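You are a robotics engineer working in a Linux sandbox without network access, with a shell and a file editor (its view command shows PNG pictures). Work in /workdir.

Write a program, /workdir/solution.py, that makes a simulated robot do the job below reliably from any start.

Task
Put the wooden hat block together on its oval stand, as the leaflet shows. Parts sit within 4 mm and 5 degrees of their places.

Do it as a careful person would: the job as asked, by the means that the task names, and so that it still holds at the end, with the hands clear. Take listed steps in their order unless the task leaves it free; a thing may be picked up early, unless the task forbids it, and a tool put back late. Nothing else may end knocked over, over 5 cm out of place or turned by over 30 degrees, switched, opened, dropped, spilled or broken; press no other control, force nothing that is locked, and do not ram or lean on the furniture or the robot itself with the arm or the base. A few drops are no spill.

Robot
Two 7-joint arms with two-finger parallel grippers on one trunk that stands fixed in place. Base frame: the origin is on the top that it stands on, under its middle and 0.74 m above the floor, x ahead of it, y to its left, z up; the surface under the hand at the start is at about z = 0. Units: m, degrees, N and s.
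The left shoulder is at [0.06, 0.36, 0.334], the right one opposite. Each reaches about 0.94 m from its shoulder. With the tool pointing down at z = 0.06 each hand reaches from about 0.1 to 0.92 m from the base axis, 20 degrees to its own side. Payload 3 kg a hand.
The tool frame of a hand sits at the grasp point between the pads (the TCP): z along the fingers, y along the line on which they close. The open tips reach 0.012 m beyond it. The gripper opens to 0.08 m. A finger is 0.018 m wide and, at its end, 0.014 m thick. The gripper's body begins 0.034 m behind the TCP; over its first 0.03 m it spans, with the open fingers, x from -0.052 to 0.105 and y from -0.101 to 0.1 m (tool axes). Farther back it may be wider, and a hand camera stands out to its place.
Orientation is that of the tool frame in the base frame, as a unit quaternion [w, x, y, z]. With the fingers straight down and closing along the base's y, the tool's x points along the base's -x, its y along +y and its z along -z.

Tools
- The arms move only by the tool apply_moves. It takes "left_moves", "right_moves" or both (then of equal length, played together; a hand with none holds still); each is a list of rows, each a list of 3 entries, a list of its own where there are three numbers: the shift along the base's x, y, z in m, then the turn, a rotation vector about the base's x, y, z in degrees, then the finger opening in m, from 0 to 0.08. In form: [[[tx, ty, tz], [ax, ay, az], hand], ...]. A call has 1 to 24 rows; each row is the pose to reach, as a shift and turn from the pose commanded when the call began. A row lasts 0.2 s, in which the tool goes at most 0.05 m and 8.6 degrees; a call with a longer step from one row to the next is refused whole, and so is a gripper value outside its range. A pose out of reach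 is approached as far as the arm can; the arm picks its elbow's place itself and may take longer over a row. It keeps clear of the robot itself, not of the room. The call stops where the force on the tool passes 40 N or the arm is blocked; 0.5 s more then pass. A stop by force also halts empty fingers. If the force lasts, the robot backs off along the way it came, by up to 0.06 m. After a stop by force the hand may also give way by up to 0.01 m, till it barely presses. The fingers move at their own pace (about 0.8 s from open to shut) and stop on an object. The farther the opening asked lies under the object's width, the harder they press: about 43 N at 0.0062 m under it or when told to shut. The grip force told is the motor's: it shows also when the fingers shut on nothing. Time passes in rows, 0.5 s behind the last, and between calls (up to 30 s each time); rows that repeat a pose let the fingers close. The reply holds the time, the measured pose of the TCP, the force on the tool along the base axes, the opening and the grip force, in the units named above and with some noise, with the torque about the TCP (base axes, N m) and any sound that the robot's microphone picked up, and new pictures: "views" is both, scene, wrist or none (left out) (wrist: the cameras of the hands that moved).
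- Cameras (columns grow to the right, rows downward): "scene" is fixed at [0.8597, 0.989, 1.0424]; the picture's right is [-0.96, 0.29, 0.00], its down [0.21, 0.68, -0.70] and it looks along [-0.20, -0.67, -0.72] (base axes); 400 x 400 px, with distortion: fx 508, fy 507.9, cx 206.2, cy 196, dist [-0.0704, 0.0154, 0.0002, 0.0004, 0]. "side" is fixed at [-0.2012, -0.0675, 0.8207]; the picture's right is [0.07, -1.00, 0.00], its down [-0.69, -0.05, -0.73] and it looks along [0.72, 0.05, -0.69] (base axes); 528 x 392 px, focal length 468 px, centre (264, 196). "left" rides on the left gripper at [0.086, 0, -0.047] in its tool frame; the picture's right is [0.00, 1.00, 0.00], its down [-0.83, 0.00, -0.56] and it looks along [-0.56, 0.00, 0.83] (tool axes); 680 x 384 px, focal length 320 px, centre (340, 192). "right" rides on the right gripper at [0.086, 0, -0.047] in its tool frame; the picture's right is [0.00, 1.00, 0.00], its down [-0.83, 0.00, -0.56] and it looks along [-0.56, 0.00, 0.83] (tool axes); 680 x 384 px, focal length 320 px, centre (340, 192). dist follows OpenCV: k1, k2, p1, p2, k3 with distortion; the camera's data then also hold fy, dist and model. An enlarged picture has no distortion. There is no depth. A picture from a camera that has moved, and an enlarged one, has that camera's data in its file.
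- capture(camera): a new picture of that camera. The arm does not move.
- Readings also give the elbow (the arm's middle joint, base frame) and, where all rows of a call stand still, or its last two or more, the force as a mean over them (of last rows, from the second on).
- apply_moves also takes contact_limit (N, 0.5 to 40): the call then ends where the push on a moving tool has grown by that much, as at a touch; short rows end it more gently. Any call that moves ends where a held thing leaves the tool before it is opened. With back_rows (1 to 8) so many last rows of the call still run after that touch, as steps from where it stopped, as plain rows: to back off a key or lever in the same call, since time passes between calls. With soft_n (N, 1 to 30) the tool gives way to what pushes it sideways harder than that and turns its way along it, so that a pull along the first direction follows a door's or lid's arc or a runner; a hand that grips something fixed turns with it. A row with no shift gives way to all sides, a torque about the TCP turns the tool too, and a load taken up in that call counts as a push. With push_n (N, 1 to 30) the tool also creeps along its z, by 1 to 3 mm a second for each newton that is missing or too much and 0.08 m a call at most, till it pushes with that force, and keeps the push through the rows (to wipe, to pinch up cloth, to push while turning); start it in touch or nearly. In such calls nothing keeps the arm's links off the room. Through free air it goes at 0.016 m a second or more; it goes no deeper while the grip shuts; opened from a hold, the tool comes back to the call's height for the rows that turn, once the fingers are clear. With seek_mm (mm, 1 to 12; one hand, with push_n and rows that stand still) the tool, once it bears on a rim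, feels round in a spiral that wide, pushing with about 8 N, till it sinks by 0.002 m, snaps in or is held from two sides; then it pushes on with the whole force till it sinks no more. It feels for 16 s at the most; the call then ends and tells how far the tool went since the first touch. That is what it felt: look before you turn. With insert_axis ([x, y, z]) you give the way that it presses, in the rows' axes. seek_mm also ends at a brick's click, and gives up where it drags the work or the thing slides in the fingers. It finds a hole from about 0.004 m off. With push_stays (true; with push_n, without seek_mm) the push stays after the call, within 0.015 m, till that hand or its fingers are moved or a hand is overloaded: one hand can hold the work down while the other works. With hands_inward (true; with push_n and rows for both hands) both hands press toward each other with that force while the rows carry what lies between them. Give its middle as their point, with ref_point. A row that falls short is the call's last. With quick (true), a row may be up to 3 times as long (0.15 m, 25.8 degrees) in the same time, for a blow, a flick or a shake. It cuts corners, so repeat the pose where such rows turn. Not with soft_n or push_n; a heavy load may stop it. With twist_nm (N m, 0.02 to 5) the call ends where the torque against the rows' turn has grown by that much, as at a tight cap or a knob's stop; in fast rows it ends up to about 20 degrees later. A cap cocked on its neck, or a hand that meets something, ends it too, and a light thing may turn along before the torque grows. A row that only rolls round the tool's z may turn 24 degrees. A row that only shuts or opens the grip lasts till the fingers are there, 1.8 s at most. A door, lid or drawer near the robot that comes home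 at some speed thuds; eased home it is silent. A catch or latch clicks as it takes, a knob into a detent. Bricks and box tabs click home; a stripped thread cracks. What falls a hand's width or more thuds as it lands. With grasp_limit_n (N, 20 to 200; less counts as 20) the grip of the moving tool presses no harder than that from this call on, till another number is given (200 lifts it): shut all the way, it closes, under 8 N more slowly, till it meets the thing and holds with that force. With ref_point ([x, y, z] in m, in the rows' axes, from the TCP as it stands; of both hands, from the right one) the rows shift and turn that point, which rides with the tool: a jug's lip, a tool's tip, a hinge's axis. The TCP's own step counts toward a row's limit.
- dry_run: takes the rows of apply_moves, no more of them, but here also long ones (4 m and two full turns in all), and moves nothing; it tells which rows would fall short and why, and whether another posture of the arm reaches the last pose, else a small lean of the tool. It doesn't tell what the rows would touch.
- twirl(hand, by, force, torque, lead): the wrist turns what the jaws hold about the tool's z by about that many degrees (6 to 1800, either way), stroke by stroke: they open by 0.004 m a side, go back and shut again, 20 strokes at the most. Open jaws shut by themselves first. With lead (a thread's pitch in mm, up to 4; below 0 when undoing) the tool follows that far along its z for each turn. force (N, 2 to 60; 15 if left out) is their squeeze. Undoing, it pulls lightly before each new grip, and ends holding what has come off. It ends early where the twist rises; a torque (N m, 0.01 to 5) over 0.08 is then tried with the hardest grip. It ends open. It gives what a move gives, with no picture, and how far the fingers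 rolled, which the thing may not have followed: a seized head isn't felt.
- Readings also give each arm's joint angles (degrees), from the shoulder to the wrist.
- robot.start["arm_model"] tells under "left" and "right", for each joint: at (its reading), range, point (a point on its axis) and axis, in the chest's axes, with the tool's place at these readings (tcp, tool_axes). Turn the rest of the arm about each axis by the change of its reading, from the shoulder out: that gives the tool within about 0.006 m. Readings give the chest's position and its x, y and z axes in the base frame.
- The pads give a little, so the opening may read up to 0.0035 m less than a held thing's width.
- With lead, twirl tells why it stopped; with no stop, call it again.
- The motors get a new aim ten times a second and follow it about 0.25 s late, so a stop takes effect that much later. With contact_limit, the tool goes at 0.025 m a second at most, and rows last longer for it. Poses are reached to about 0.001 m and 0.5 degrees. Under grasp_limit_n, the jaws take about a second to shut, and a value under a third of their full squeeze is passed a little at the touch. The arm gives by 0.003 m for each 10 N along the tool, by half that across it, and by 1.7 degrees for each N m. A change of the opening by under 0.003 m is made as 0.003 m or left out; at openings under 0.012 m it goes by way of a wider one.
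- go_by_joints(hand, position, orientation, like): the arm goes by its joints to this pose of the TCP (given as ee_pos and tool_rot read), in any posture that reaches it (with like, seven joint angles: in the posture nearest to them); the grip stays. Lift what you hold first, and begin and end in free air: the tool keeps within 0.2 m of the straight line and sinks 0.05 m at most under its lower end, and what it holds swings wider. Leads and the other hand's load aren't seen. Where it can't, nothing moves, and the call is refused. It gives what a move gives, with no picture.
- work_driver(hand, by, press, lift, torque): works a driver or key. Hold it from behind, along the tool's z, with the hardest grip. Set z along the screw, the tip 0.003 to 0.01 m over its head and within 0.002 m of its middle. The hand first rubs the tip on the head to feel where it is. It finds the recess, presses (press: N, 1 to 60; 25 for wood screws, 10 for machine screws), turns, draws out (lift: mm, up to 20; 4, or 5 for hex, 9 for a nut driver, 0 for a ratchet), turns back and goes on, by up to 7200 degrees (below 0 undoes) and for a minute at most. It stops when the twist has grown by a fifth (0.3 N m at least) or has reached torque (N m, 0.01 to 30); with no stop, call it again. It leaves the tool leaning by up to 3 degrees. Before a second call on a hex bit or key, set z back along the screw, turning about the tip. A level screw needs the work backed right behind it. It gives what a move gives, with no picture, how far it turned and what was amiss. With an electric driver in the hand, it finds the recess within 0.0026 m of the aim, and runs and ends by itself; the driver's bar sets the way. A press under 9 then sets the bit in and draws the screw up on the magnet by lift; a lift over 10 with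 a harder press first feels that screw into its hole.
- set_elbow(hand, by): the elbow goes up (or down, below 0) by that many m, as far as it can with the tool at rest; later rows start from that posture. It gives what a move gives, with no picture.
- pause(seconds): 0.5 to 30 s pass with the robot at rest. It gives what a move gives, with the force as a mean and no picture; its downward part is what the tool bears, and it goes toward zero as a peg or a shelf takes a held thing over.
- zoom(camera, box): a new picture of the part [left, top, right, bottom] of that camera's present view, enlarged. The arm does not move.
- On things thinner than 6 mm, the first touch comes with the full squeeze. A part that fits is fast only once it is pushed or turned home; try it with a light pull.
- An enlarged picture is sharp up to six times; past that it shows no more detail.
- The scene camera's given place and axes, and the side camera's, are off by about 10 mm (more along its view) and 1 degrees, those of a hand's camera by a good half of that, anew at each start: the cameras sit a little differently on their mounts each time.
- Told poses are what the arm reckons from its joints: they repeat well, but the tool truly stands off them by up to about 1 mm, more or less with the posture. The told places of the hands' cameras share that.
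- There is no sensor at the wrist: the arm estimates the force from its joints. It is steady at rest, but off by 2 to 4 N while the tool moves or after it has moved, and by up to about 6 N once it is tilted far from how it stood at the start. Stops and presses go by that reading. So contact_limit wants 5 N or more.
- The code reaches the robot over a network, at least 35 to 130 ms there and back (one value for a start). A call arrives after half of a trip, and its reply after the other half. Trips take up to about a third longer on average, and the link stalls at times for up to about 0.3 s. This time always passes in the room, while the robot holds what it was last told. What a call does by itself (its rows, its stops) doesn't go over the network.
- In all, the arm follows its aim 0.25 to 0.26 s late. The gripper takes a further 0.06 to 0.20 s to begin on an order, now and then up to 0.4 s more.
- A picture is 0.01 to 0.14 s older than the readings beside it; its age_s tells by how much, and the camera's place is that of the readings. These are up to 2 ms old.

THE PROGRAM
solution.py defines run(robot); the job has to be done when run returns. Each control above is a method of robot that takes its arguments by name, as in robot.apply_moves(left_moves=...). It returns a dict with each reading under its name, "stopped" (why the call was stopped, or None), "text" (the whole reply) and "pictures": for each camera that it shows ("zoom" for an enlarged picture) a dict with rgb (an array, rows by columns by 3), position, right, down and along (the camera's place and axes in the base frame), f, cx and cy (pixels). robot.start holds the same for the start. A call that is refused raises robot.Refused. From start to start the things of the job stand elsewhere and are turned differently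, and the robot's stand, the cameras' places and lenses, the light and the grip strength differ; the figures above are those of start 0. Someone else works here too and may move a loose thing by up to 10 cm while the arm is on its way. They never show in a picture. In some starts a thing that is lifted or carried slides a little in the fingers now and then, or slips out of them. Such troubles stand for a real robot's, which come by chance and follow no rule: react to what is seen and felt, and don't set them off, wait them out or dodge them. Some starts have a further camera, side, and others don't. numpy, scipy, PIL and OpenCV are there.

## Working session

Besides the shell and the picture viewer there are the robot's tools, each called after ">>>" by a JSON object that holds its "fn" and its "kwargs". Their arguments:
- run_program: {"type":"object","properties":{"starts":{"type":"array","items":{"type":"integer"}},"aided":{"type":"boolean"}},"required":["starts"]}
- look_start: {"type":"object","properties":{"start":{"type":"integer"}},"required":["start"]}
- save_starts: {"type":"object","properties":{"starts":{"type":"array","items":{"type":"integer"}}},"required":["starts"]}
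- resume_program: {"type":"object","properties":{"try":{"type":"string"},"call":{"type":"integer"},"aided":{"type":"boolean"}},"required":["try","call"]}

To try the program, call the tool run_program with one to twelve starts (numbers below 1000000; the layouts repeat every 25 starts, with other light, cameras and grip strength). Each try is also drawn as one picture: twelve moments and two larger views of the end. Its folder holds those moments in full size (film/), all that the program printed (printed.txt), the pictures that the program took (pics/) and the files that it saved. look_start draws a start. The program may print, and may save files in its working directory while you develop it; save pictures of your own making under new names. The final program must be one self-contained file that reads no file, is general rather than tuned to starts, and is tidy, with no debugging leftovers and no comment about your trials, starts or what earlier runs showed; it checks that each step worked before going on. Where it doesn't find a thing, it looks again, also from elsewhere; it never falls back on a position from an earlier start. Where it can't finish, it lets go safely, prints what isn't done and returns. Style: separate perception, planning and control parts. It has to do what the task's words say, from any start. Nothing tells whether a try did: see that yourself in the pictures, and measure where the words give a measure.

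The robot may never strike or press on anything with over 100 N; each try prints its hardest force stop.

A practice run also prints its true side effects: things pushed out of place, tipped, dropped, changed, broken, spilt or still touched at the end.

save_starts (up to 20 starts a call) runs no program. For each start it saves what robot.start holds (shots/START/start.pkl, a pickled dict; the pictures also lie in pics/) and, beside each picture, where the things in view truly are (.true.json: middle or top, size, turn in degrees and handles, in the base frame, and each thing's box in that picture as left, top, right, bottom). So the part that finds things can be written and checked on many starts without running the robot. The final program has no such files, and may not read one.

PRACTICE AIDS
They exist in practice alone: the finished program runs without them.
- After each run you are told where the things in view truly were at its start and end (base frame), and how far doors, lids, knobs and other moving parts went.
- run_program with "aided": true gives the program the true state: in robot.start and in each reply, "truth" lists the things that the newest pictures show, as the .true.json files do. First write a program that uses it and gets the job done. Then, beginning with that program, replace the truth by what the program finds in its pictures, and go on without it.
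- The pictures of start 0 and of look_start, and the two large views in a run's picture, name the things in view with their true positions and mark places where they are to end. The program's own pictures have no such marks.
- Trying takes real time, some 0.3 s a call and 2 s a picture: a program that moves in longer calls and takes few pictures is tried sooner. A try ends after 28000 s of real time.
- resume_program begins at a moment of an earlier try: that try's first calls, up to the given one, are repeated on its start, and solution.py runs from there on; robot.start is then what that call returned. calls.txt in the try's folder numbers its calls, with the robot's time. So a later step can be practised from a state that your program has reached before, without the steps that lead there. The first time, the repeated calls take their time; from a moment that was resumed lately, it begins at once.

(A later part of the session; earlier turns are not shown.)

```bash
cd /workdir; cat src/d_planning.py
```

```text
# ======================================================================================
# Planning: clearances, routes and viewpoints
# ======================================================================================

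TOOL_DOWN = turn(Y, 180)


class Room:
    """The table and all the solids that a moving arm has to keep clear of."""

    FAR = 0.04

    def __init__(self, things, solids=()):
        self.solids = [(solid, thing.pose) for thing in things for solid in thing.shape.solids]
        self.solids += [(solid, np.eye(4)) for solid in solids]

    def clearance(self, clouds, radii=0.0):
        """For each cloud of points or balls, the least distance to anything, FAR at most."""
        points = clouds.reshape(-1, 3)
        radii = np.broadcast_to(radii, clouds.shape[:2]).ravel()
        gaps = np.minimum(points[:, 2] - radii, self.FAR)
        reach = self.FAR + radii.max()
        for solid, T in self.solids:
            corners = apply(T, solid.corners)
            low, high = corners.min(0) - reach, corners.max(0) + reach
            near = np.flatnonzero(points[:, 2] < high[2])
            near = near[((points[near] > low) & (points[near] < high)).all(1)]
            gaps[near] = np.minimum(gaps[near], solid.distance(apply(inverse(T), points[near])) - radii[near])
        return gaps.reshape(len(clouds), -1).min(1)

    def clearance_at(self, poses, points):
        """The clearance of one rigid cloud at each of the poses."""
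        poses = np.reshape(poses, (-1, 4, 4))
        return self.clearance(points @ poses[:, :3, :3].transpose(0, 2, 1) + poses[:, None, :3, 3])

    def hides(self, eye, points):
        hidden = np.zeros(len(points), bool)
        for solid, T in self.solids:
            hidden |= solid.hides(apply(inverse(T), eye), apply(inverse(T), points), -0.001)
        return hidden


def viewpoint(eye, target, facing):
    """The tool pose whose camera looks from eye at target, with the picture's lower edge toward a heading."""
    along = unit(np.subtract(target, eye))
    right = unit(np.cross(turn(Z, facing)[:3, 0] + 0.5 * Z, along))
    return pose(eye, np.c_[right, np.cross(along, right), along]) @ inverse(CAMERA_ON_TOOL)


def mirrored(hand, point):
    return np.multiply(point, [1, 1 if hand == "left" else -1, 1])


def survey_poses(hand, again=False):
    """Views from high up that cover this hand's side of the table; again, from other places."""
    views = [((0.42, 0.46, 0.54), (0.62, 0.42, 0), 0), ((0.38, 0.12, 0.54), (0.58, 0.18, 0), 25),
             ((0.62, 0.16, 0.54), (0.26, 0.16, 0), -165), ((0.56, 0.62, 0.52), (0.48, 0.36, 0), -95)]
    if again:
        views = [((0.36, 0.50, 0.58), (0.44, 0.36, 0), -60), ((0.72, 0.34, 0.52), (0.40, 0.34, 0), -150),
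                 ((0.55, 0.02, 0.56), (0.55, 0.34, 0), 70), ((0.42, 0.25, 0.58), (0.70, 0.25, 0), 0)]
    side = mirrored(hand, Y)[1]
    return [viewpoint(mirrored(hand, eye), mirrored(hand, target), side * facing) for eye, target, facing in views]


def in_steps(poses, length=0.02, degrees=10.0):
    """The straight lines through the poses, cut into steps; without the first pose."""
    path = []
    for start, goal in zip(poses, poses[1:]):
        distance, angle = gap_between(start, goal)
        count = max(int(np.ceil(max(distance / length, angle / degrees))), 1)
        path += [between(start, goal, (i + 1) / count) for i in range(count)]
    return path


def in_legs(poses, most_steps=15):
    """The steps through the poses, in legs that are short and that end wherever a climb does."""
    steps, leg = in_steps(poses, 0.025, 6), [poses[0]]
    for T, onward in zip(steps, steps[1:] + [None]):
        leg.append(T)
        if onward is None or len(leg) > most_steps or T[2, 3] - leg[0][2, 3] > 0.04 and onward[2, 3] - T[2, 3] < 0.005:
            yield leg[1:]
            leg = [T]


class Router:
    """Finds postures and routes for the arms as they stand, among the things as they are believed to lie."""

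    ROUTE_GAP = 0.025
    DETOURS = [(x, y, z) for z in (0, 0.12) for x in (0, -0.12, 0.12) for y in (0, -0.15, 0.15) if x or y]
    COARSE_GRIPPER = thinned(Gripper.points(FULL_OPENING), 0.02)

    def __init__(self, body, scene):
        self.body, self.scene = body, scene
        self.homes = {hand: chain.postures(pose(mirrored(hand, (0.4, 0.52, 0.42))) @ TOOL_DOWN)[0][0]
                      for hand, chain in body.chains.items()}

    def room(self, hand, without=(), other_at_home=False):
        idle = other(hand)
        chain = self.body.chains[idle]
        clouds = chain.clouds(self.homes[idle], FULL_OPENING) if other_at_home else self.body.clouds(idle)
        links, gripper = clouds[:len(Chain.RADII)], np.vstack(clouds[len(Chain.RADII):])
        return Room([thing for thing in self.scene.found() if thing not in without],
                    [MAST] + [Solid(cloud) for cloud in links + [gripper]])

    def clearance(self, hand, q, room):
        """The clearance of the whole arm in each posture."""
        chain = self.body.chains[hand]
        return np.minimum(room.clearance(*chain.balls(q)), room.clearance_at(chain.forward(q)[2], self.COARSE_GRIPPER))

    def route(self, hand, goal):
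        """Postures that lead to the goal through free air, or None."""
        chain, start, room = self.body.chains[hand], self.body.joints(hand), self.room(hand)
        ends = chain.forward([start, goal])[2]
        routes = [[goal]]
        for rise in (0.08, 0.2):
            (above_start, above_goal), _ = chain.follow([start, goal], shifted(ends, rise * Z))
            routes += [[above_goal, goal], [above_start, goal], [above_start, above_goal, goal]]
        routes += [[self.homes[hand], goal], [above_start, self.homes[hand], above_goal, goal]]
        detours, reached = chain.follow(start, [shifted(ends[0], shift) for shift in self.DETOURS], rounds=20)
        routes += [[detour, *rest, goal] for rest in ([], [above_goal]) for detour in detours[reached]]
        needed = min(self.ROUTE_GAP, self.clearance(hand, np.array([start, goal]), room).min() - 0.002)
        lowest = min(*ends[:, 2, 3], 0.3) - 0.02
        for route in routes:
            legs = zip([start] + route, route)
            path = np.vstack([np.linspace(a, b, int(np.abs(b - a).max() / 4) + 2) for a, b in legs])
            if chain.forward(path)[2][:, 2, 3].min() > lowest and self.clearance(hand, path, room).min() > needed:
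                return route
        return None

    def watching(self, hand, points):
        """Postures, the best first, in which this hand's camera sees the points crosswise to the other one's."""
        chain, target = self.body.chains[hand], points.mean(0)
        eyes = np.array([target + distance * (turn(Z, bearing) @ turn(Y, -rise))[:3, 0]
                         for distance in (0.36, 0.46) for rise in (35, 48) for bearing in range(0, 360, 15)])
        q, reached = chain.postures([viewpoint(eye, target, heading(target - eye)) for eye in eyes])
        clouds, room = self.body.clouds(other(hand)), self.room(hand)
        sinking = Room([], [Solid(np.vstack([cloud + 0.07 * Z, cloud - 0.12 * Z])) for cloud in clouds])
        usable = reached & (chain.strain(q) < 0.7)
        usable &= np.minimum(self.clearance(hand, q, room), self.clearance(hand, q, sinking)) > 0.035
        screens = Room([self.scene.leaflet] if self.scene.leaflet.pose is not None else [], map(Solid, clouds))
        other_view = unit(self.body.tool(other(hand))[:3, 0] * [1, 1, 0])
        costs = [abs(unit((eye - target) * [1, 1, 0]) @ other_view) + 3 * screens.hides(eye, points).mean()
                 + 2 * np.linalg.norm(eye - target) + eye[2] for eye in eyes[usable]]
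        return q[usable][np.argsort(costs + 0.5 * chain.strain(q[usable]))]


class Load:
    """A part in the fingers, and the clear paths for the tool that carries it."""

    GAP = 0.018

    def __init__(self, hold, room):
        shape, to_part = hold.part.shape, inverse(hold.grasp)
        self.room, self.corners = room, apply(to_part, shape.corners)
        self.points = np.vstack([apply(to_part, shape.skin), thinned(Gripper.points(hold.planned.width), 0.015)])

    def bottom(self, tool):
        return apply(tool, self.corners)[:, 2].min()

    def at_height(self, tool, height):
        return shifted(tool, (height - self.bottom(tool)) * Z)

    def clearance(self, path):
        return self.room.clearance_at([path[0], *in_steps(path, 0.025, 12)], self.points).min()

    def level_paths(self, start, end):
        """Paths that rise at the start, each no higher than it must, turning either way round; with their costs."""
        first = max(self.bottom(start) + 0.02 * (self.bottom(start) < 0.06), self.bottom(end) + 0.012)
        for long_way in (False, True):
            for height in np.r_[first + np.arange(0, 0.12, 0.015), 0.24, 0.3]:
                up = self.at_height(start, height)
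                twist = twist_between(up, self.at_height(end, height))
                if long_way:
                    twist[3:] *= 1 - 2 * np.pi / max(np.linalg.norm(twist[3:]), 1e-3)
                if np.linalg.norm(twist[3:]) > 4.8:
                    break
                path = [nudged(up, share * twist) for share in (0, 1 / 3, 2 / 3, 1)]
                if self.clearance(path) > self.GAP:
                    yield 0.3 * long_way + 2 * (height - first), path
                    break


class Relief:
    """How high the things reach over each spot of the table, with a gap all round them."""

    CELL = 0.004
    SIZE = 800

    def __init__(self, points, gap):
        heights = np.zeros((self.SIZE, self.SIZE), np.float32)
        np.maximum.at(heights.ravel(), self._index(points + self.CELL * self.SIZE / 2), points[:, 2])
        disc = cv2.getStructuringElement(cv2.MORPH_ELLIPSE, (2 * round(gap / self.CELL) + 1,) * 2)
        self.heights = cv2.dilate(heights, disc) + gap

    def _index(self, points):
        return np.round(points[..., :2] / self.CELL).astype(int) @ [self.SIZE, 1]

    def lifts(self, places, cloud):
        """How far the cloud has to be raised to be clear at each of the places."""
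        cloud = cloud[np.argsort(cloud[:, 2])]
        offsets, lowest = np.unique(self._index(cloud), return_index=True)
        rows = self._index(places + self.CELL * self.SIZE / 2)
        return np.array([(self.heights.take(row[:, None] + offsets, mode="clip") - cloud[lowest, 2]).max(1)
                         for row in rows])


def cheapest_way(axes, costs, steps, start, goal):
    """The cells at which the cheapest way through a grid bends, if there is one, given a metre's cost in each."""
    cells = np.arange(costs.size).reshape(costs.shape)
    places, links = np.stack(np.meshgrid(*axes, indexing="ij"), -1), []
    for step in steps:
        here, there = (tuple(slice(max(sign * s, 0), n + min(sign * s, 0)) for s, n in zip(step, costs.shape))
                       for sign in (-1, 1))
        weights = (costs[here] + costs[there]) / 2 * (np.linalg.norm(places[there] - places[here], axis=-1) + 1e-6)
        links.append([column[weights < np.inf] for column in (weights, cells[here], cells[there])])
    weights, tails, heads = map(np.concatenate, zip(*links))
    graph = csr_matrix((weights, (tails, heads)), (costs.size, costs.size))
    totals, onward = dijkstra(graph, directed=False, indices=cells[goal], return_predecessors=True)
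    way = [cells[start]] if totals[cells[start]] < np.inf else []
    while way and way[-1] != cells[goal]:
        way.append(onward[way[-1]])
    bends = [cell for i, cell in enumerate(way) if not 0 < i < len(way) - 1 or way[i - 1] + way[i + 1] != 2 * cell]
    return [np.unravel_index(cell, costs.shape) for cell in bends]


class LowRoad:
    """The path on which a dropped load would do the least harm: low, round the things, and far from the table's edges.

    It is sought among the stages of the load's turn, its heights, and a grid of places.
    """

    SPACING = 0.015
    HEIGHTS = BOARD_TOP + np.r_[np.arange(0.02, 0.16, 0.015), 0.19, 0.24]
    STEPS = [*np.eye(4, dtype=int), (0, 0, 1, 1), (0, 0, 1, -1)]

    def __init__(self, planner, hold, load, level):
        """Takes the way to turn from a level path between the same ends."""
        self.load, self.start, self.end = load, hold.part.pose @ hold.grasp, level[-1]
        twist = 3 * twist_between(level[0], level[1]) * [0, 0, 0, 1, 1, 1]
        cuts = np.linspace(0, 1, int(np.linalg.norm(twist) / 0.8) + 2)
        shares = [[0], *np.linspace(cuts[:-1], cuts[1:], 7, axis=1), [1]]
        stages = [[load.at_height(nudged(pose(rotation=self.start[:3, :3]), share * twist), 0) for share in sector]
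                  for sector in shares]
        self.tools = [stage[len(stage) // 2] for stage in stages]
        self.clouds = [np.vstack([apply(T, load.points) for T in stage]) for stage in stages]
        self.axes = [np.array([np.mean(sector) for sector in shares]) * np.linalg.norm(twist) / 4, self.HEIGHTS]
        for first, last in zip(self.start[:2, 3], self.end[:2, 3]):
            low, high = np.round((np.sort([0, last - first]) + [-0.25, 0.25]) / self.SPACING)
            self.axes.append(first + self.SPACING * np.arange(low, high))
        self.places = np.stack(np.meshgrid(*self.axes[2:], [0], indexing="ij"), -1)[:, :, 0]
        self.things = np.vstack([apply(thing.pose, thing.shape.skin) for thing in planner.scene.found()
                                 if thing is not hold.part])
        self.harm = self._harm(planner.scene.table)
        self.efforts = np.array([[self._effort(planner, hold.hand, shifted(tool, height * Z))
                                  for height in self.HEIGHTS[::4]] for tool in self.tools])

    def _lifts(self, gap):
        relief = Relief(self.things, gap)
        return np.array([relief.lifts(self.places, cloud) for cloud in self.clouds])[:, None]

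    def _harm(self, table):
        """What is at stake in each cell: the part may topple, roll off the table, fall on another, or graze one."""
        heights, lifts = self.HEIGHTS[:, None, None], self._lifts(Load.GAP)
        inside = np.maximum(-table.distance(self.places.reshape(-1, 3)), 0).reshape(self.places.shape[:2])
        rolls_off = np.exp(-0.5 * (inside / (0.015 + 0.55 * heights)) ** 2)
        return 0.01 + 0.2 * heights + 0.5 * rolls_off + 0.1 * (lifts > 0.1) + 0.3 * (lifts > heights)

    def _effort(self, planner, hand, tool):
        """What it costs the arm to bring the tool to each place, judged at a few of them."""
        few = self.places[1::3, 1::3]
        costs = planner.reach_costs(hand, [shifted(tool, place) for place in few.reshape(-1, 3)], self.load.room)
        return cv2.resize(np.minimum(0.03 * costs, 1).reshape(few.shape[:2]), self.places.shape[1::-1])

    def _cell(self, stage, tool, height):
        level = min(np.searchsorted(self.HEIGHTS, height), len(self.HEIGHTS) - 1)
        return (stage, level, *(np.abs(axis - at).argmin() for axis, at in zip(self.axes[2:], tool[:2, 3])))

    def paths(self, goal_height):
        """The best path that may pass close to things and to the arm's limits, and then those that keep farther off."""
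        ends = self._cell(0, self.start, self.load.bottom(self.start) - 0.004), self._cell(-1, self.end, goal_height)
        for gap, cells in ((0.008, 1), (0.014, 5), (0.014, 9)):
            efforts = maximum_filter(self.efforts, (1, 1, cells, cells))[:, np.arange(len(self.HEIGHTS)) // 4]
            blocked = self._lifts(gap) > self.HEIGHTS[:, None, None]
            for stage, level, i, j in ends:
                blocked[stage, level:, i, j] = False
            costs = np.where(blocked, np.inf, self.harm + efforts)
            path = [shifted(self.tools[stage], self.places[i, j] + self.HEIGHTS[level] * Z)
                    for stage, level, i, j in cheapest_way(self.axes, costs, self.STEPS, *ends)]
            if path and self.load.clearance(path) > min(0.005, self.load.clearance(path[:1]) - 0.001):
                yield path


@dataclass
class Transfer:
    hand: str
    part: Estimate
    grasp: Grasp
    goal: Goal
    posture: np.ndarray = None


class Planner:
    """Chooses which part goes where, in which hand and by which grasp."""

    BACK_OFF = np.array([pose(-distance * Z) for distance in (0, 0.008, 0.02, 0.04, 0.06)])
    HOVER_HEIGHT = 0.21
    LEAST_REACH = 0.32
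    OWN_BASE = 0.133
    LEAST_GAP = 0.0012
    ARM_GAP = 0.008
    MOST_STRAIN = 0.88
    PUSHING_ROOM = 0.3

    def __init__(self, router, assembly):
        self.router, self.assembly, self.scene, self.chains = router, assembly, router.scene, router.body.chains
        self.grudges = Counter()

    def approach(self, tool):
        """The tool high over a grasp, with its wrist well off the shoulders, and then in line with it."""
        ready = tool @ self.BACK_OFF[-1]
        hover = shifted(ready, max(self.HOVER_HEIGHT - ready[2, 3], 0.02) * Z)
        for chain in self.chains.values():
            away = (apply(hover, -0.2 * Z) - chain.shoulder) * [1, 1, 0]
            hover = shifted(hover, max(self.LEAST_REACH - np.linalg.norm(away), 0) * unit(away))
        return hover, ready

    def crowding(self, room, tool, grasp, way=()):
        """From zero for a gripper with room on its way to or from a grasp, to infinite where it would hit."""
        gaps = room.clearance_at(tool @ self.BACK_OFF, grasp.points)
        path = in_steps([*way, tool, *self.approach(tool)[::-1]], 0.03)
        if gaps.min() < self.LEAST_GAP or room.clearance_at(path, grasp.points).min() < self.LEAST_GAP:
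            return np.inf
        return 4 * np.mean(np.clip(1 - gaps / 0.012, 0, 1) ** 2)

    def is_free(self, goal, part, without=()):
        others = [thing for thing in self.assembly.movable() if thing not in (part, *without)]
        poses = shifted(self.assembly.way(goal), 0.004 * Z)
        return Room(others).clearance_at(poses, part.shape.skin).min() > 0.003

    def board_points(self, margin):
        grid = itertools.product(*(np.linspace(-h, h, int(2 * h / 0.035) + 1) for h in BOARD.high[:2] - margin))
        return apply(self.scene.board.pose, [(x, y, BOARD_TOP) for x, y in grid])

    def spots(self, part, allowed=None, as_it_lies=False, enough_space=0.145):
        """The nearest places on the board with space round them, where the part could stay for a while."""
        if self.scene.board.pose is None:
            return []
        room = np.vstack([apply(thing.pose, thing.shape.skin) for thing in self.scene.found()
                          if thing not in (part, self.scene.board)])
        rest = turn(Z, heading(part.pose[:3, 0]))
        if as_it_lies:
            middle, corners = apply(part.pose, part.shape.middle), apply(part.pose, part.shape.corners)
            rest = shifted(part.pose, -np.r_[middle[:2], corners[:, 2].min()])
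        margin = np.linalg.norm(apply(rest, part.shape.corners)[:, :2], axis=1).max() + 0.008
        points = self.board_points(margin)
        space = np.minimum(cKDTree(room[:, :2]).query(points[:, :2])[0], enough_space + margin)
        merits, chosen = space - 0.1 * np.linalg.norm(points - part.pose[:3, 3], axis=1), []
        if allowed:
            merits[~allowed(points)] = -1
        while len(chosen) < 6 and merits.max() > -1:
            chosen.append(points[merits.argmax()])
            merits[np.linalg.norm(points - chosen[-1], axis=1) < 0.07] = -1
        poses = [pose(point) @ turn(Z, yaw) @ rest for point in chosen for yaw in sorted(range(-180, 180, 30), key=abs)]
        return [Goal(part.shape, T, on_stand=False) for T in poses if self._stands_clear(part, T, room)]

    @staticmethod
    def _stands_clear(part, T, room):
        middle = apply(T, part.shape.middle)
        near = room[np.linalg.norm((room - middle)[:, :2], axis=1) < 0.2] * [1, 1, 0] + middle * Z
        return not len(near) or part.shape.distance(apply(inverse(T), near)).min() > 0.025

    def carry(self, hand, q, start, hold, goal, room, most_strain=MOST_STRAIN):
        """The best path that takes a part from the tool's start to above the goal, and its cost."""
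        way = self.assembly.way(goal) @ hold.grasp
        least, best = np.inf, None
        for cost, path in Load(hold, room).level_paths(start, way[0]):
            strain = self.strain_along(self.chains[hand], q, [start] + path + list(way), room)
            if strain < most_strain and cost + strain ** 2 < least:
                least, best = cost + strain ** 2, path
                if strain < 0.4:
                    break
        return least, best

    @staticmethod
    def strain_along(chain, q, poses, room):
        """The worst strain of an arm that follows the poses; infinite where it can't, or would hit something."""
        postures = []
        for T in in_steps(poses, 0.06, 20):
            (q,), (reached,) = chain.follow(q, T, rounds=4)
            if not reached:
                return np.inf
            postures.append(q)
        is_clear = room.clearance(*chain.balls(postures)).min() > Planner.ARM_GAP
        return chain.strain(np.array(postures)).max() if is_clear else np.inf

    def reach_costs(self, hand, tools, room):
        """How hard each of the tool's poses is for the arm; infinite where it can't get there clear of the room."""
        chain = self.chains[hand]
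        q, reached = chain.postures(tools)
        strain, is_clear = chain.strain(q), room.clearance(*chain.balls(q)) > self.ARM_GAP
        is_clear &= np.linalg.norm(np.reshape(tools, (-1, 4, 4))[:, :2, 3] - chain.shoulder[:2], axis=1) > self.OWN_BASE
        return np.where(reached & is_clear & (strain < self.MOST_STRAIN), 2 * strain ** 2, np.inf)

    def picks(self, shape, T, room):
        """The hands and grasps that can take a part of that shape at T, each with its cost."""
        grasps = [grasp for grasp in GRASPS[shape] if (T @ grasp.pose)[2, 2] < -0.5]
        costs = {grasp: grasp.cost + self.crowding(room, T @ grasp.pose, grasp) for grasp in grasps}
        grasps = [grasp for grasp in grasps if costs[grasp] < np.inf]
        for hand in HANDS if grasps else []:
            reach_costs = self.reach_costs(hand, [T @ grasp.pose for grasp in grasps], room)
            yield from ((costs[grasp] + cost, hand, grasp) for grasp, cost in zip(grasps, reach_costs) if cost < np.inf)

    def _options(self, part, goals, without):
        """Transfers of the part whose two ends can be reached, each with the least that it will cost."""
        room = Room([thing for thing in self.scene.found() if thing not in (part, *without)])
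        goals = [goal for goal in goals if self.is_free(goal, part, without)]
        for pick_cost, hand, grasp in self.picks(part.shape, part.pose, room) if goals else []:
            ends = [self.assembly.way(goal)[-1] @ grasp.pose for goal in goals]
            for goal, end, place_cost in zip(goals, ends, self.reach_costs(hand, ends, room)):
                distance, angle = gap_between(part.pose @ grasp.pose, end)
                cost = pick_cost + place_cost + distance + angle / 400 + self.grudges[hand, grasp] + self.grudges[part]
                if cost < np.inf:
                    yield cost, Transfer(hand, part, grasp, goal)

    def _checked_cost(self, transfer, room, limit):
        """What a transfer costs beyond its two ends' reach; infinite if it can't be done for less than the limit."""
        hand, part, grasp = transfer.hand, transfer.part, transfer.grasp
        way, pick = self.assembly.way(transfer.goal) @ grasp.pose, part.pose @ grasp.pose
        cost = self.crowding(room, way[-1], grasp, way[:-1])
        if cost >= limit:
            return np.inf
        chain, (hover, ready) = self.chains[hand], self.approach(pick)
        transfer.posture = chain.postures(hover)[0][0]
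        strain = self.strain_along(chain, transfer.posture, [hover, ready, pick], room)
        if strain > self.MOST_STRAIN or cost + strain ** 2 >= limit:
            return np.inf
        q, hold = chain.follow(transfer.posture, pick)[0][0], Hold(hand, part, grasp.pose, grasp)
        return cost + strain ** 2 + self.carry(hand, q, pick, hold, transfer.goal, room)[0]

    def best_transfer(self, parts, goals_of, without=()):
        options = sorted((option for part in parts for option in self._options(part, goals_of(part), without)),
                         key=lambda option: option[0])
        rooms = {(hand, part): self.router.room(hand, (part, *without), other_at_home=True)
                 for hand in HANDS for part in parts}
        least, best = np.inf, None
        for cost, transfer in options[:200]:
            if cost + 0.3 >= least:
                break
            cost += self._checked_cost(transfer, rooms[transfer.hand, transfer.part], least - cost)
            if cost < least:
                least, best = cost, transfer
        return best

    def seats(self, part):
        return self.assembly.free_seats(part.shape)

    def next_transfer(self):
        """A due part into its seat, or else to where it can be held better; but first whatever blocks that."""
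        due = [part for part in self.assembly.due() if part.pose is not None]
        others = [part for part in self.assembly.movable() if part not in due]
        for goals in (self.seats, self.spots, lambda part: self.spots(part, as_it_lies=True)):
            if transfer := self.best_transfer(due, goals):
                return transfer
            if others and self.best_transfer(due, goals, others):
                blockers = others
                for part in others:
                    fewer = [blocker for blocker in blockers if blocker is not part]
                    blockers = fewer if fewer and self.best_transfer(due, goals, fewer) else blockers
                if transfer := self.best_transfer(blockers, self.spots):
                    return transfer
        return None

    def next_clearing(self):
        """The loose part that is nearest to a due one goes well away from it, to make room for pushing that."""
        due = [part for part in self.assembly.due() if part.pose is not None]
        distance = cKDTree([apply(part.pose, part.shape.middle) for part in due]).query
        gaps = {part: distance(part.pose[:3, 3])[0] for part in self.assembly.movable() if part not in due}

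        def far_spots(part):
            return self.spots(part, lambda points: distance(points)[0] > self.PUSHING_ROOM + 0.02)

        near = sorted((part for part in gaps if gaps[part] < self.PUSHING_ROOM), key=gaps.get)
        return next(filter(None, (self.best_transfer([part], far_spots) for part in near)), None)

    def delivery(self, hold, goals):
        """The first of the goals that the part can be taken to as it is held, and a path there that keeps it low."""
        hand, body = hold.hand, self.router.body
        chain, q, start = self.chains[hand], body.joints(hand), body.tool(hand)
        room = self.router.room(hand, (hold.part,))
        for goal in goals:
            way = self.assembly.way(goal) @ hold.grasp
            if self.is_free(goal, hold.part) and self.has_room(room, way, hold.actual):
                if level := self.carry(hand, q, start, hold, goal, room, np.inf)[1]:
                    load = Load(hold, room)
                    lows = LowRoad(self, hold, load, level).paths(load.bottom(way[0]) + 0.005)
                    easy = (path for path in lows
                            if self.strain_along(chain, q, [start, *path, *way], room) < self.MOST_STRAIN)
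                    return goal, next(easy, level)
        return None, None

    def can_lower(self, hold, goal):
        """Whether gripper and arm stay clear on the way from here down into the goal, as the part is now held."""
        hand, body = hold.hand, self.router.body
        room, way = self.router.room(hand, (hold.part,)), self.assembly.way(goal) @ hold.grasp
        strain = self.strain_along(self.chains[hand], body.joints(hand), [body.tool(hand), *way], room)
        return strain < np.inf and self.has_room(room, way, hold.actual)

    @staticmethod
    def has_room(room, way, grasp):
        return room.clearance_at(in_steps(way), grasp.points).min() > -0.002
```

```bash
cd /workdir; cat src/b_models.py src/c_perception.py
```

```text
# ======================================================================================
# Models: the things of the job and the robot
# ======================================================================================

class Shape:
    """A rigid thing, as convex solids that block and hide, and as edges that can be seen.

    A loft is a stack of closed rings; a mark is a line on a face, with that face's normal.
    """

    def __init__(self, name, lofts, marks=(), rings_per_solid=None, marks_only=False):
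        self.name = name
        edges = [] if marks_only else [self._loft_edges(np.array(loft, float)) for loft in lofts]
        for line, normal in marks:
            edges.append((np.stack([line[:-1], line[1:]], 1), np.tile(normal, (len(line) - 1, 2, 1))))
        self.ends, self.normals = (np.concatenate(column) for column in zip(*edges))
        bend = (self.normals[:, 0] * self.normals[:, 1]).sum(1)
        self.sharp = bend < 0.6
        self.sharp[len(bend) - sum(len(line) - 1 for line, _ in marks):] = True
        self.solids = []
        for loft in lofts:
            step = rings_per_solid or len(loft)
            self.solids += [Solid(np.vstack(loft[i:i + step + 1])) for i in range(0, len(loft) - 1, step)]
        self._measure()

    def _measure(self):
        self.corners = np.vstack([solid.corners for solid in self.solids])
        self.core = np.array([solid.corners.mean(0) for solid in self.solids])
        self.low, self.high = self.corners.min(0), self.corners.max(0)
        self.middle = (self.low + self.high) / 2

    @staticmethod
    def _loft_edges(rings):
        beside = np.roll(rings, -1, 1)
        centres = rings.mean(1, keepdims=True)
        faces = unit(np.cross(beside[1:] - rings[:-1], rings[1:] - beside[:-1]))
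        faces *= np.sign((faces * (rings[:-1] - centres[:-1])).sum())
        caps = unit(np.cross(rings - centres, beside - centres).sum(1, keepdims=True))
        caps *= np.sign((caps[0] * (centres[1] - centres[0])).sum())
        layers = np.concatenate([np.broadcast_to(-caps[:1], rings[:1].shape), faces,
                                 np.broadcast_to(caps[-1:], rings[:1].shape)])
        ends = [np.stack([rings[:-1], rings[1:]], 2), np.stack([rings, beside], 2)]
        normals = [np.stack([faces, np.roll(faces, 1, 1)], 2), np.stack([layers[:-1], layers[1:]], 2)]
        return tuple(np.concatenate([a.reshape(-1, 2, 3) for a in pair]) for pair in (ends, normals))

    def distance(self, points):
        return np.min([solid.distance(points) for solid in self.solids], 0)

    def hides(self, eye, points, grow):
        hidden = np.zeros(len(points), bool)
        if passes_within(eye, points, self.middle, np.linalg.norm(self.high - self.middle)).any():
            for solid in self.solids:
                hidden |= solid.hides(eye, points, grow)
        return hidden

    @cached_property
    def skin(self):
        return thinned(np.vstack([solid.skin(0.01) for solid in self.solids]), 0.008)


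class Group(Shape):
    """Shapes that are taken as one, each at its pose."""

    def __init__(self, members):
        self.ends = np.concatenate([apply(T, shape.ends) for shape, T in members])
        self.normals = np.concatenate([shape.normals @ T[:3, :3].T for shape, T in members])
        self.sharp = np.concatenate([shape.sharp for shape, _ in members])
        self.solids = [Solid(apply(T, solid.corners)) for shape, T in members for solid in shape.solids]
        self._measure()


def arc(a, b, z, angles):
    return np.c_[a * np.cos(angles), b * np.sin(angles), np.full(len(angles), z)]


def oval(a, b, z, count):
    return arc(a, b, z, np.arange(count) * 2 * np.pi / count)


def oblong(a, b, z):
    return np.array([[a, b, z], [-a, b, z], [-a, -b, z], [a, -b, z]])


def closed(ring):
    return np.vstack([ring, ring[:1]])


BOARD_TOP = 0.011
STAND_TOP = 0.0158
PEG = np.array([0.0635, 0.0784, 0.0])
PEG_TOP = 0.0377
BRIM_TOP = 0.030
BRIM_INSIDE = (0.0906, 0.0757)
BRIM_OUTSIDE = (0.1326, 0.1176)
CROWN_TOP = 0.1037
SLOT = (0.036, 0.025)
KNOB_RADIUS = 0.011

# Where each part's origin, the middle of its foot, lies on the stand.
SEATS = {"brim half": np.array([0.066, 0, 0]), "long crown piece": np.array([0, 0.05, 0]),
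         "short crown piece": np.array([0.063, 0, 0]), "key piece": np.zeros(3)}


def crown_levels():
    """Half axes and height of the crown's oval, from its foot up over its shoulder."""
    shoulder = np.linspace(0, np.pi / 2, 8)
    return [(0.0899, 0.0748, 0.0)] + [(0.05 + 0.0399 * c, 0.0361 + 0.0387 * c, CROWN_TOP - 0.0336 * (1 - s))
                                      for c, s in zip(np.cos(shoulder), np.sin(shoulder))]


def long_shape():
    rings = [arc(a, b, z, np.pi / 2 + np.arccos(SLOT[1] / b) * np.linspace(-1, 1, 21)) for a, b, z in crown_levels()]
    return Shape("long crown piece", [np.array(rings) - SEATS["long crown piece"]])


def short_shape():
    rings = [np.vstack([[SLOT[0], -SLOT[1], z], arc(a, b, z, np.arcsin(SLOT[1] / b) * np.linspace(-1, 1, 9)),
                        [SLOT[0], SLOT[1], z]]) for a, b, z in crown_levels()]
    return Shape("short crown piece", [np.array(rings) - SEATS["short crown piece"]])


def key_shape():
    block = [oblong(SLOT[0] - 0.002, SLOT[1] - 0.002, 0), oblong(*SLOT, 0.005), oblong(*SLOT, CROWN_TOP)]
    knob = [oval(r, r, z, 20) for r, z in ((KNOB_RADIUS, 0.111), (KNOB_RADIUS, 0.122), (KNOB_RADIUS - 0.002, 0.124))]
    return Shape("key piece", [block, knob])


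def brim_shape():
    (ia, ib), (oa, ob) = BRIM_INSIDE, BRIM_OUTSIDE
    section = [(ia, ib, 0), (oa, ob, 0.0007), (oa, ob, 0.0116), (ia + 0.002, ib + 0.002, BRIM_TOP), (ia, ib, 0.028)]
    rings = np.stack([arc(*corner, np.linspace(-np.pi / 2, np.pi / 2, 49)) for corner in section], 1)
    holes = []
    for side in (-1, 1):
        normal = unit(Z + 0.46 * unit([0.48, 0.88 * side, 0]))
        rim = closed(oval(0.0044, 0.0044, 0, 12))
        rim[:, 2] = 0.0232 - rim @ normal / normal[2]
        holes.append((rim + PEG * [1, side, 1] - SEATS["brim half"], normal))
    return Shape("brim half", [rings - SEATS["brim half"]], holes, rings_per_solid=4)


def stand_shape():
    plate = [oval(0.1367, 0.1217, z, 72) for z in (0.0018, STAND_TOP)]
    peg = np.array([oval(r, r, z, 12) for r, z in ((0.004, STAND_TOP), (0.004, PEG_TOP - 0.004), (0.002, PEG_TOP))])
    return Shape("stand", [plate] + [peg + PEG * [i, j, 1] for i in (-1, 1) for j in (-1, 1)])


def board_shape():
    felt = closed(oblong(0.4044, 0.1494, BOARD_TOP))
    return Shape("board", [[oblong(0.41, 0.155, z) for z in (0, BOARD_TOP)]], [(felt, Z)], marks_only=True)


# The leaflet's leaning page, and the ovals printed on it: middle and half axes.
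PAGE = pose((0.0955, 0, 0)) @ turn(Y, 63) @ turn(Z, 90)
PRINTED_OVALS = ((0.1257, 0.0673, 0.058, 0.0528), (-0.0255, 0.063, 0.0685, 0.042), (-0.1506, 0.193, 0.0455, 0.0252))


def printed_ovals(scale=1.0):
    return [apply(PAGE, scale * oval(a, b, 0, 24) + [u, v, 0]) for u, v, a, b in PRINTED_OVALS]


def leaflet_shape():
    ends = [[(0.0955, y, 0), (-0.0393, y, 0.2646), (-0.042, y, 0.2646), (-0.0965, y, 0)] for y in (-0.21, 0.21)]
    plan, hat, stand = printed_ovals()
    lines = [closed(plan), closed(printed_ovals(0.625)[0]), hat[12:], closed(stand)]
    return Shape("leaflet", [ends], [(line, PAGE[:3, 2]) for line in lines], marks_only=True)


BOARD, STAND, LEAFLET = board_shape(), stand_shape(), leaflet_shape()
BRIM, LONG, SHORT, KEY = brim_shape(), long_shape(), short_shape(), key_shape()
LEAFLET_ORDER = (BRIM, BRIM, LONG, LONG, SHORT, SHORT, KEY)

HANDS = ("left", "right")
FULL_OPENING = 0.08
CAMERA_ON_TOOL = pose((0.086, 0, -0.047)) @ turn(Y, -34.25) @ turn(Z, 90)
MAST = Solid(box_corners((-0.1, -0.06, 0), (0.03, 0.06, 0.9)))
FEET = np.array([(0.06, 0.36, 0), (0.06, -0.36, 0)])


def other(hand):
    return HANDS[hand == "left"]


class Gripper:
    """The gripper's surface in the tool frame, as one cloud of points for each convex piece."""

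    FINGER = Solid([(x * half, y, z) for x in (-1, 1) for half, thick, z in
                    ((0.009, 0.0145, 0.012), (0.0105, 0.027, -0.021), (0.0105, 0.027, -0.034))
                    for y in (0, thick)]).skin(0.004)
    BODY = [Solid(corners).skin(0.009) for corners in (
        np.vstack([oblong(0.02, 0.1, -0.034), oblong(0.032, 0.103, -0.06), oblong(0.032, 0.103, -0.1)]),
        box_corners((-0.052, -0.02, -0.075), (-0.03, 0.02, -0.04)),
        box_corners((0.07, -0.016, -0.078), (0.115, 0.016, -0.036)),
        box_corners((0.03, -0.01, -0.1), (0.09, 0.01, -0.06)))]

    @classmethod
    def fingers(cls, opening):
        return [(cls.FINGER + opening / 2 * Y) * [1, side, 1] for side in (-1, 1)]

    @classmethod
    def points(cls, opening):
        return np.vstack(cls.fingers(opening) + cls.BODY)


class Chain:
    """The kinematics of one arm. Every method works on many postures at once."""

    EASY = np.array([0.0, -10.0, 0.0, 130.0, 0.0, 62.0, 0.0])
    # Plinth, upper arm, forearm, the bulge on the forearm's inner side, wrist and flange.
    RADII = np.array([0.09, 0.072, 0.08, 0.055, 0.065, 0.058])
    BALL = 1.12 * unit([p for p in itertools.product((-1, 0, 1), repeat=3) if any(p)])

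    def __init__(self, model, chest):
        self.zero = np.array(model["at"])
        self.low, self.high = np.array(model["range"]).T
        self.points = apply(chest, model["point"])
        self.axes = unit(model["axis"]) @ chest[:3, :3].T
        self.tool = chest @ pose(model["tcp"], Rotation.from_matrix(np.array(model["tool_axes"]).T).as_matrix())
        self.shoulder = self.points[0]

    def forward(self, q):
        """The joints' points and axes and the tool's pose."""
        angles = np.radians(np.atleast_2d(q) - self.zero)
        T = np.tile(np.eye(4), (len(angles), 1, 1))
        points, axes = np.empty((2, len(angles), 7, 3))
        for j, (point, axis) in enumerate(zip(self.points, self.axes)):
            points[:, j] = T[:, :3, :3] @ point + T[:, :3, 3]
            axes[:, j] = T[:, :3, :3] @ axis
            K = np.cross(np.eye(3), axis)
            a = angles[:, j, None, None]
            step = np.zeros_like(T)
            step[:, :3, :3] = np.eye(3) + np.sin(a) * K + (1 - np.cos(a)) * (K @ K)
            step[:, :3, 3] = point - step[:, :3, :3] @ point
            step[:, 3, 3] = 1
            T = T @ step
        return points, axes, T @ self.tool

    def links(self, q):
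        """Both ends of each link, and the tool's pose."""
        points, axes, T = self.forward(q)
        shoulder, upper, elbow, wrist = points[:, 0], points[:, 2], points[:, 3], points[:, 4]
        tcp, axis = T[:, :3, 3], T[:, :3, 2]
        back, outward = np.sign(self.shoulder[1]) * axes[:, 4:6].transpose(1, 0, 2)
        ends = [(shoulder * [1, 1, 0], shoulder), (shoulder, upper), (elbow + 0.13 * (upper - shoulder), wrist),
                (wrist + 0.11 * back - 0.075 * outward, wrist - 0.06 * outward),
                (wrist, tcp - 0.207 * axis), (tcp - 0.22 * axis, tcp - 0.14 * axis)]
        return np.array(ends).transpose(2, 0, 1, 3), T

    def balls(self, q):
        """Centres and radii of balls that cover the links, but for the shoulder, which stays where it is."""
        ends = self.links(q)[0][:, 1:]
        centres = np.linspace(ends[:, :, 0], ends[:, :, 1], 6, axis=2)
        return centres.reshape(len(ends), -1, 3)[:, 2:], np.repeat(self.RADII[1:], 6)[2:]

    def clouds(self, q, opening):
        """The arm with its gripper in one posture, as a cloud of points for each convex piece."""
        (ends,), (T,) = self.links(q)
        return ([(pair[:, None] + radius * self.BALL).reshape(-1, 3) for pair, radius in zip(ends, self.RADII)]
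                + [apply(T, cloud) for cloud in Gripper.fingers(opening) + Gripper.BODY])

    def follow(self, q, goals, rounds=12, ease=0.0):
        """Postures near q that reach the goals, and whether they do."""
        goals = np.reshape(goals, (-1, 4, 4))
        q = np.array(np.broadcast_to(q, (len(goals), 7)), float)
        for left in range(rounds, -1, -1):
            points, axes, T = self.forward(q)
            spin = Rotation.from_matrix(goals[:, :3, :3] @ T[:, :3, :3].transpose(0, 2, 1)).as_rotvec()
            error = np.c_[goals[:, :3, 3] - T[:, :3, 3], 0.3 * spin]
            if not left:
                return q, np.linalg.norm(error, axis=1) < 0.002
            J = np.concatenate([np.cross(axes, T[:, None, :3, 3] - points), 0.3 * axes], 2)
            pull = np.radians(self.EASY - q) * [0, 0.5, 1, 0, 0.3, 0, 0] * ease * (left > 3)
            error = error - np.einsum("nji,nj->ni", J, pull)
            step = pull + (J @ np.linalg.solve(J.transpose(0, 2, 1) @ J + 2e-4 * np.eye(6), error[..., None]))[..., 0]
            step /= np.maximum(1, np.abs(step).max(1, keepdims=True) / 0.5)
            q = np.clip(q + np.degrees(step), self.low + 2, self.high - 2)

    def postures(self, goals):
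        """For each goal the easy, elbow-up posture, and whether it reaches."""
        goals = np.reshape(goals, (-1, 4, 4))
        q = np.tile(self.EASY, (len(goals), 1))
        reach = goals[:, :3, 3] - 0.2 * goals[:, :3, 2] - self.shoulder
        ahead = self.forward(self.EASY)[2][0, :3, 3] - self.shoulder
        q[:, 0] = np.degrees(np.arctan2(reach[:, 1], reach[:, 0]) - np.arctan2(ahead[1], ahead[0])) * self.axes[0, 2]
        _, axes, T = self.forward(q)
        quats = Rotation.from_matrix(goals[:, :3, :3] @ T[:, :3, :3].transpose(0, 2, 1)).as_quat()
        roll = np.degrees(2 * np.arctan2((quats[:, :3] * axes[:, 6]).sum(1), quats[:, 3]))
        middle = (self.low[6] + self.high[6]) / 2
        q[:, 6] = (roll - middle + 180) % 360 - 180 + middle
        return self.follow(q, goals, rounds=22, ease=0.4)

    def strain(self, q):
        """Zero for postures well inside the joints' ranges, one at a limit or with the arm stretched out."""
        room = np.minimum(q - self.low - [0, 0, 0, 25, 0, 0, 0], self.high - q)
        return np.clip(1 - room / [30, 20, 30, 20, 30, 25, 35], 0, None).max(-1)


# ======================================================================================
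# Perception: the models' edges are fitted to the pictures, along with the cameras' mounts
# ======================================================================================

def spread(shift, tilt, rise=None, spin=None):
    """The covariance of a pose that is unsure by so many metres and degrees."""
    return np.diag(np.r_[shift, shift, shift if rise is None else rise,
                         np.radians([tilt, tilt, tilt if spin is None else spin])] ** 2)


@dataclass(eq=False)
class Estimate:
    """A pose that pictures can correct: of a thing, or the error of a camera. None while it is unknown."""
    shape: Shape = None
    pose: np.ndarray = None
    flat: bool = False


class View:
    """A picture of a hand camera, with the robot's own image marked."""

    def __init__(self, picture, mount, robot_clouds):
        self.f, self.centre = picture["f"], np.array([picture["cx"], picture["cy"]]) - 0.5
        axes = Rotation.from_matrix(np.c_[picture["right"], picture["down"], picture["along"]])
        self.told = pose(picture["position"], axes.as_matrix())
        self.mount, self.error = mount, Estimate(pose=np.eye(4))
        self.rgb = cv2.GaussianBlur(np.float32(picture["rgb"]) / 255, (0, 0), 0.7)
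        self.levels = {0.5: cv2.cvtColor(self.rgb, cv2.COLOR_RGB2Lab) * np.float32([1, 1.3, 1.3])}
        self.size = np.array(self.rgb.shape[1::-1])
        self.clear = np.zeros(self.rgb.shape[:2], np.float32)
        self.clear[3:-3, 3:-3] = 1
        for cloud in robot_clouds:
            local = apply(inverse(self.pose), cloud)
            local = local[local[:, 2] > 0.04]
            if len(local) > 2:
                outline = cv2.convexHull(np.int32(self.pixels(local)))
                cv2.fillConvexPoly(self.clear, outline, 0)
                cv2.polylines(self.clear, [outline], True, 0, int(min(0.008 * self.f / local[:, 2].mean(), 200)) + 1)

    @property
    def pose(self):
        return self.told @ self.mount.pose @ self.error.pose

    def blurred(self, pace):
        """The picture in Lab colours, smooth enough to be sampled every so many pixels."""
        if pace not in self.levels:
            self.levels[pace] = cv2.GaussianBlur(self.levels[0.5], (0, 0), 1.4 * np.sqrt(pace ** 2 - 0.25))
        return self.levels[pace]

    def pixels(self, local):
        return local[..., :2] / np.maximum(local[..., 2:], 1e-3) * self.f + self.centre

    def project(self, points):
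        return self.pixels(apply(inverse(self.pose), points))

    @staticmethod
    def sample(image, pixels, how=cv2.INTER_LINEAR):
        grid = np.float32(pixels).reshape(len(pixels), -1, 2)
        return cv2.remap(image, grid, None, how).reshape(pixels.shape[:-1] + image.shape[2:])

    def shows(self, pixels):
        return self.sample(self.clear, pixels, cv2.INTER_NEAREST) > 0


@dataclass
class Sighting:
    """Points on a thing's edges, and where the nearest edges of one picture lie."""
    view: View
    thing: Estimate
    points: np.ndarray
    across: np.ndarray
    found: np.ndarray
    weights: np.ndarray
    reach: float
    slack: np.ndarray

    def misses(self):
        return ((self.view.project(apply(self.thing.pose, self.points)) - self.found) * self.across).sum(1)

    def rates(self):
        """How the misses change as the thing, the camera's mount or this one view is nudged."""
        camera, world = self.view.pose, apply(self.thing.pose, self.points)
        local = apply(inverse(camera), world)
        rate = np.c_[self.across, -(self.across * local[:, :2]).sum(1) / local[:, 2]] * self.view.f / local[:, 2:]
        by_camera = -np.c_[rate, np.cross(local, rate)]
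        rate = rate @ camera[:3, :3].T
        return {self.thing: np.c_[rate, np.cross(world - self.thing.pose[:3, 3], rate)],
                self.view.mount: by_camera, self.view.error: by_camera}

    def hits(self):
        return self.weights * np.exp(-0.5 * (self.misses() / self.slack) ** 2)


def edge_points(view, thing, others):
    """Points along the outline and the creases that the view should show, with the edges' directions."""
    shape, eye = thing.shape, view.pose[:3, 3]
    facing = (shape.normals * unit(apply(inverse(thing.pose), eye) - shape.ends.mean(1))[:, None]).sum(2)
    local = apply(inverse(view.pose) @ thing.pose, shape.ends)
    drawn = (facing.prod(1) < 0) | (shape.sharp & (facing.min(1) > 0.12))
    drawn &= local[..., 2].min(1) > 0.025
    ends, runs = shape.ends[drawn], np.diff(view.pixels(local[drawn]), axis=1)[:, 0]
    lengths = np.linalg.norm(runs, axis=1)
    stations = np.arange(2, lengths.sum(), 4 + view.f / 500)
    if not len(stations):
        return np.empty((0, 3)), np.empty((0, 2))
    edge = np.searchsorted(np.cumsum(lengths), stations)
    back = ((np.cumsum(lengths)[edge] - stations) / lengths[edge])[:, None]
    points = ends[edge, 0] * back + ends[edge, 1] * (1 - back)
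    world = apply(thing.pose, points)
    seen = np.flatnonzero(view.shows(view.project(world)))
    for blocker in {thing, *others}:
        into = inverse(blocker.pose)
        seen = seen[~blocker.shape.hides(apply(into, eye), apply(into, world[seen]), -0.0006)]
    return points[seen], unit(runs[edge[seen]])


def sight(view, thing, others, reach):
    """Looks for the thing's edges within about so many millimetres of where they should be."""
    points, along = edge_points(view, thing, others)
    if len(points) < 3:
        return None
    local = apply(inverse(view.pose) @ thing.pose, points)
    pixels, across, per_mm = view.pixels(local), along[:, ::-1] * [1, -1], 0.001 * view.f / local[:, 2]
    reach = np.clip(reach * np.median(per_mm), 2.5, 45)
    pace = 2 ** (max(round(2 * np.log2(reach / 7)), -2) / 2)
    offsets = np.arange(-reach - 3 * pace, reach + 3.1 * pace, pace)
    line = pixels[:, None] + offsets[:, None] * across[:, None]
    image = view.blurred(pace)
    profile = sum(view.sample(image, line + k * along[:, None], cv2.INTER_CUBIC) for k in (-2, -1, 0, 1, 2)) / 5
    change = profile[:, 2:] - profile[:, :-2]
    slope = np.linalg.norm(change, axis=2) * view.shows(line[:, 1:-1])
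    before, at, after, offsets = slope[:, :-2], slope[:, 1:-1], slope[:, 2:], offsets[2:-2]
    merit = np.minimum(at, 24 * pace) * (at >= before) * (at > after) * (before * after > 0)
    merit = merit * np.exp(-0.5 * (offsets / (0.7 * reach)) ** 2)
    if thing.shape is BOARD:
        # The felt is darker inward; the table's edge, which may run right beside it, is darker outward.
        merit *= change[:, 1:-1, 0] < 0
    best = np.arange(len(points)), merit.argmax(1)
    vertex = 0.5 * (before[best] - after[best]) / np.minimum(before[best] - 2 * at[best] + after[best], -1e-6)
    found = pixels + (offsets[best[1]] + pace * np.clip(vertex, -0.5, 0.5))[:, None] * across
    weights = np.clip((at[best] - 1.2) / 4, 0, 1) * (merit[best] > 0)
    return Sighting(view, thing, points, across, found, weights, reach, np.hypot(1, 0.55 * per_mm))


def sight_all(views, things, others, reach):
    return [s for view in views for thing in things if (s := sight(view, thing, others, reach))]


def adjust(estimates, information, views, things, others, reaches):
    """Moves the estimates till the things' edges lie on those of the pictures; returns what is then known."""
    priors = [estimate.pose for estimate in estimates]
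    slots = {estimate: 6 * i + np.arange(6) for i, estimate in enumerate(estimates)}
    for reach in reaches:
        sightings = sight_all(views, things, others, reach)
        for _ in range(2):
            known = information.copy()
            pull = information @ np.concatenate([twist_between(p, e.pose) for p, e in zip(priors, estimates)])
            for s in sightings:
                misses, rates = s.misses(), {e: rate for e, rate in s.rates().items() if e in slots}
                where, J = np.concatenate([slots[e] for e in rates]), np.hstack(list(rates.values()))
                blur = np.maximum(s.reach / 2.5, 0.9 * s.slack)
                weights = s.weights / (1 + (misses / blur) ** 2) ** 2 / np.maximum(blur, 1.2 * s.slack) ** 2
                known[np.ix_(where, where)] += J.T @ (J * weights[:, None])
                pull[where] += J.T @ (weights * misses)
            for estimate, twist in zip(estimates, np.linalg.solve(known, -pull).reshape(-1, 6)):
                estimate.pose = nudged(estimate.pose, twist)
    return known


def support(views, thing, others):
    """How many points of the thing's edges the views should show, and the share that they do.

    A joint with a part of the same wood hardly shows, and doesn't count. One with the other wood would show without
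    the thing as well, so its remaining edges have to bear it out.
    """
    sightings = sight_all(views, [thing], others, 2)
    if not sightings:
        return 0, 0.0
    hits = np.concatenate([s.hits() for s in sightings])
    points = apply(thing.pose, np.vstack([s.points for s in sightings]))
    own, counted = np.ones((2, len(hits)), bool)
    for part in others:
        if part is not thing and part.shape in LEAFLET_ORDER:
            apart = part.shape.distance(apply(inverse(part.pose), points)) > 0.004
            own &= apart
            counted &= apart | ((part.shape is BRIM) != (thing.shape is BRIM))
    count = counted.sum()
    return count, min(hits[counted].sum() / max(count, 1), (hits[own].sum() + 3) / (own.sum() + 3) + 0.1)
```

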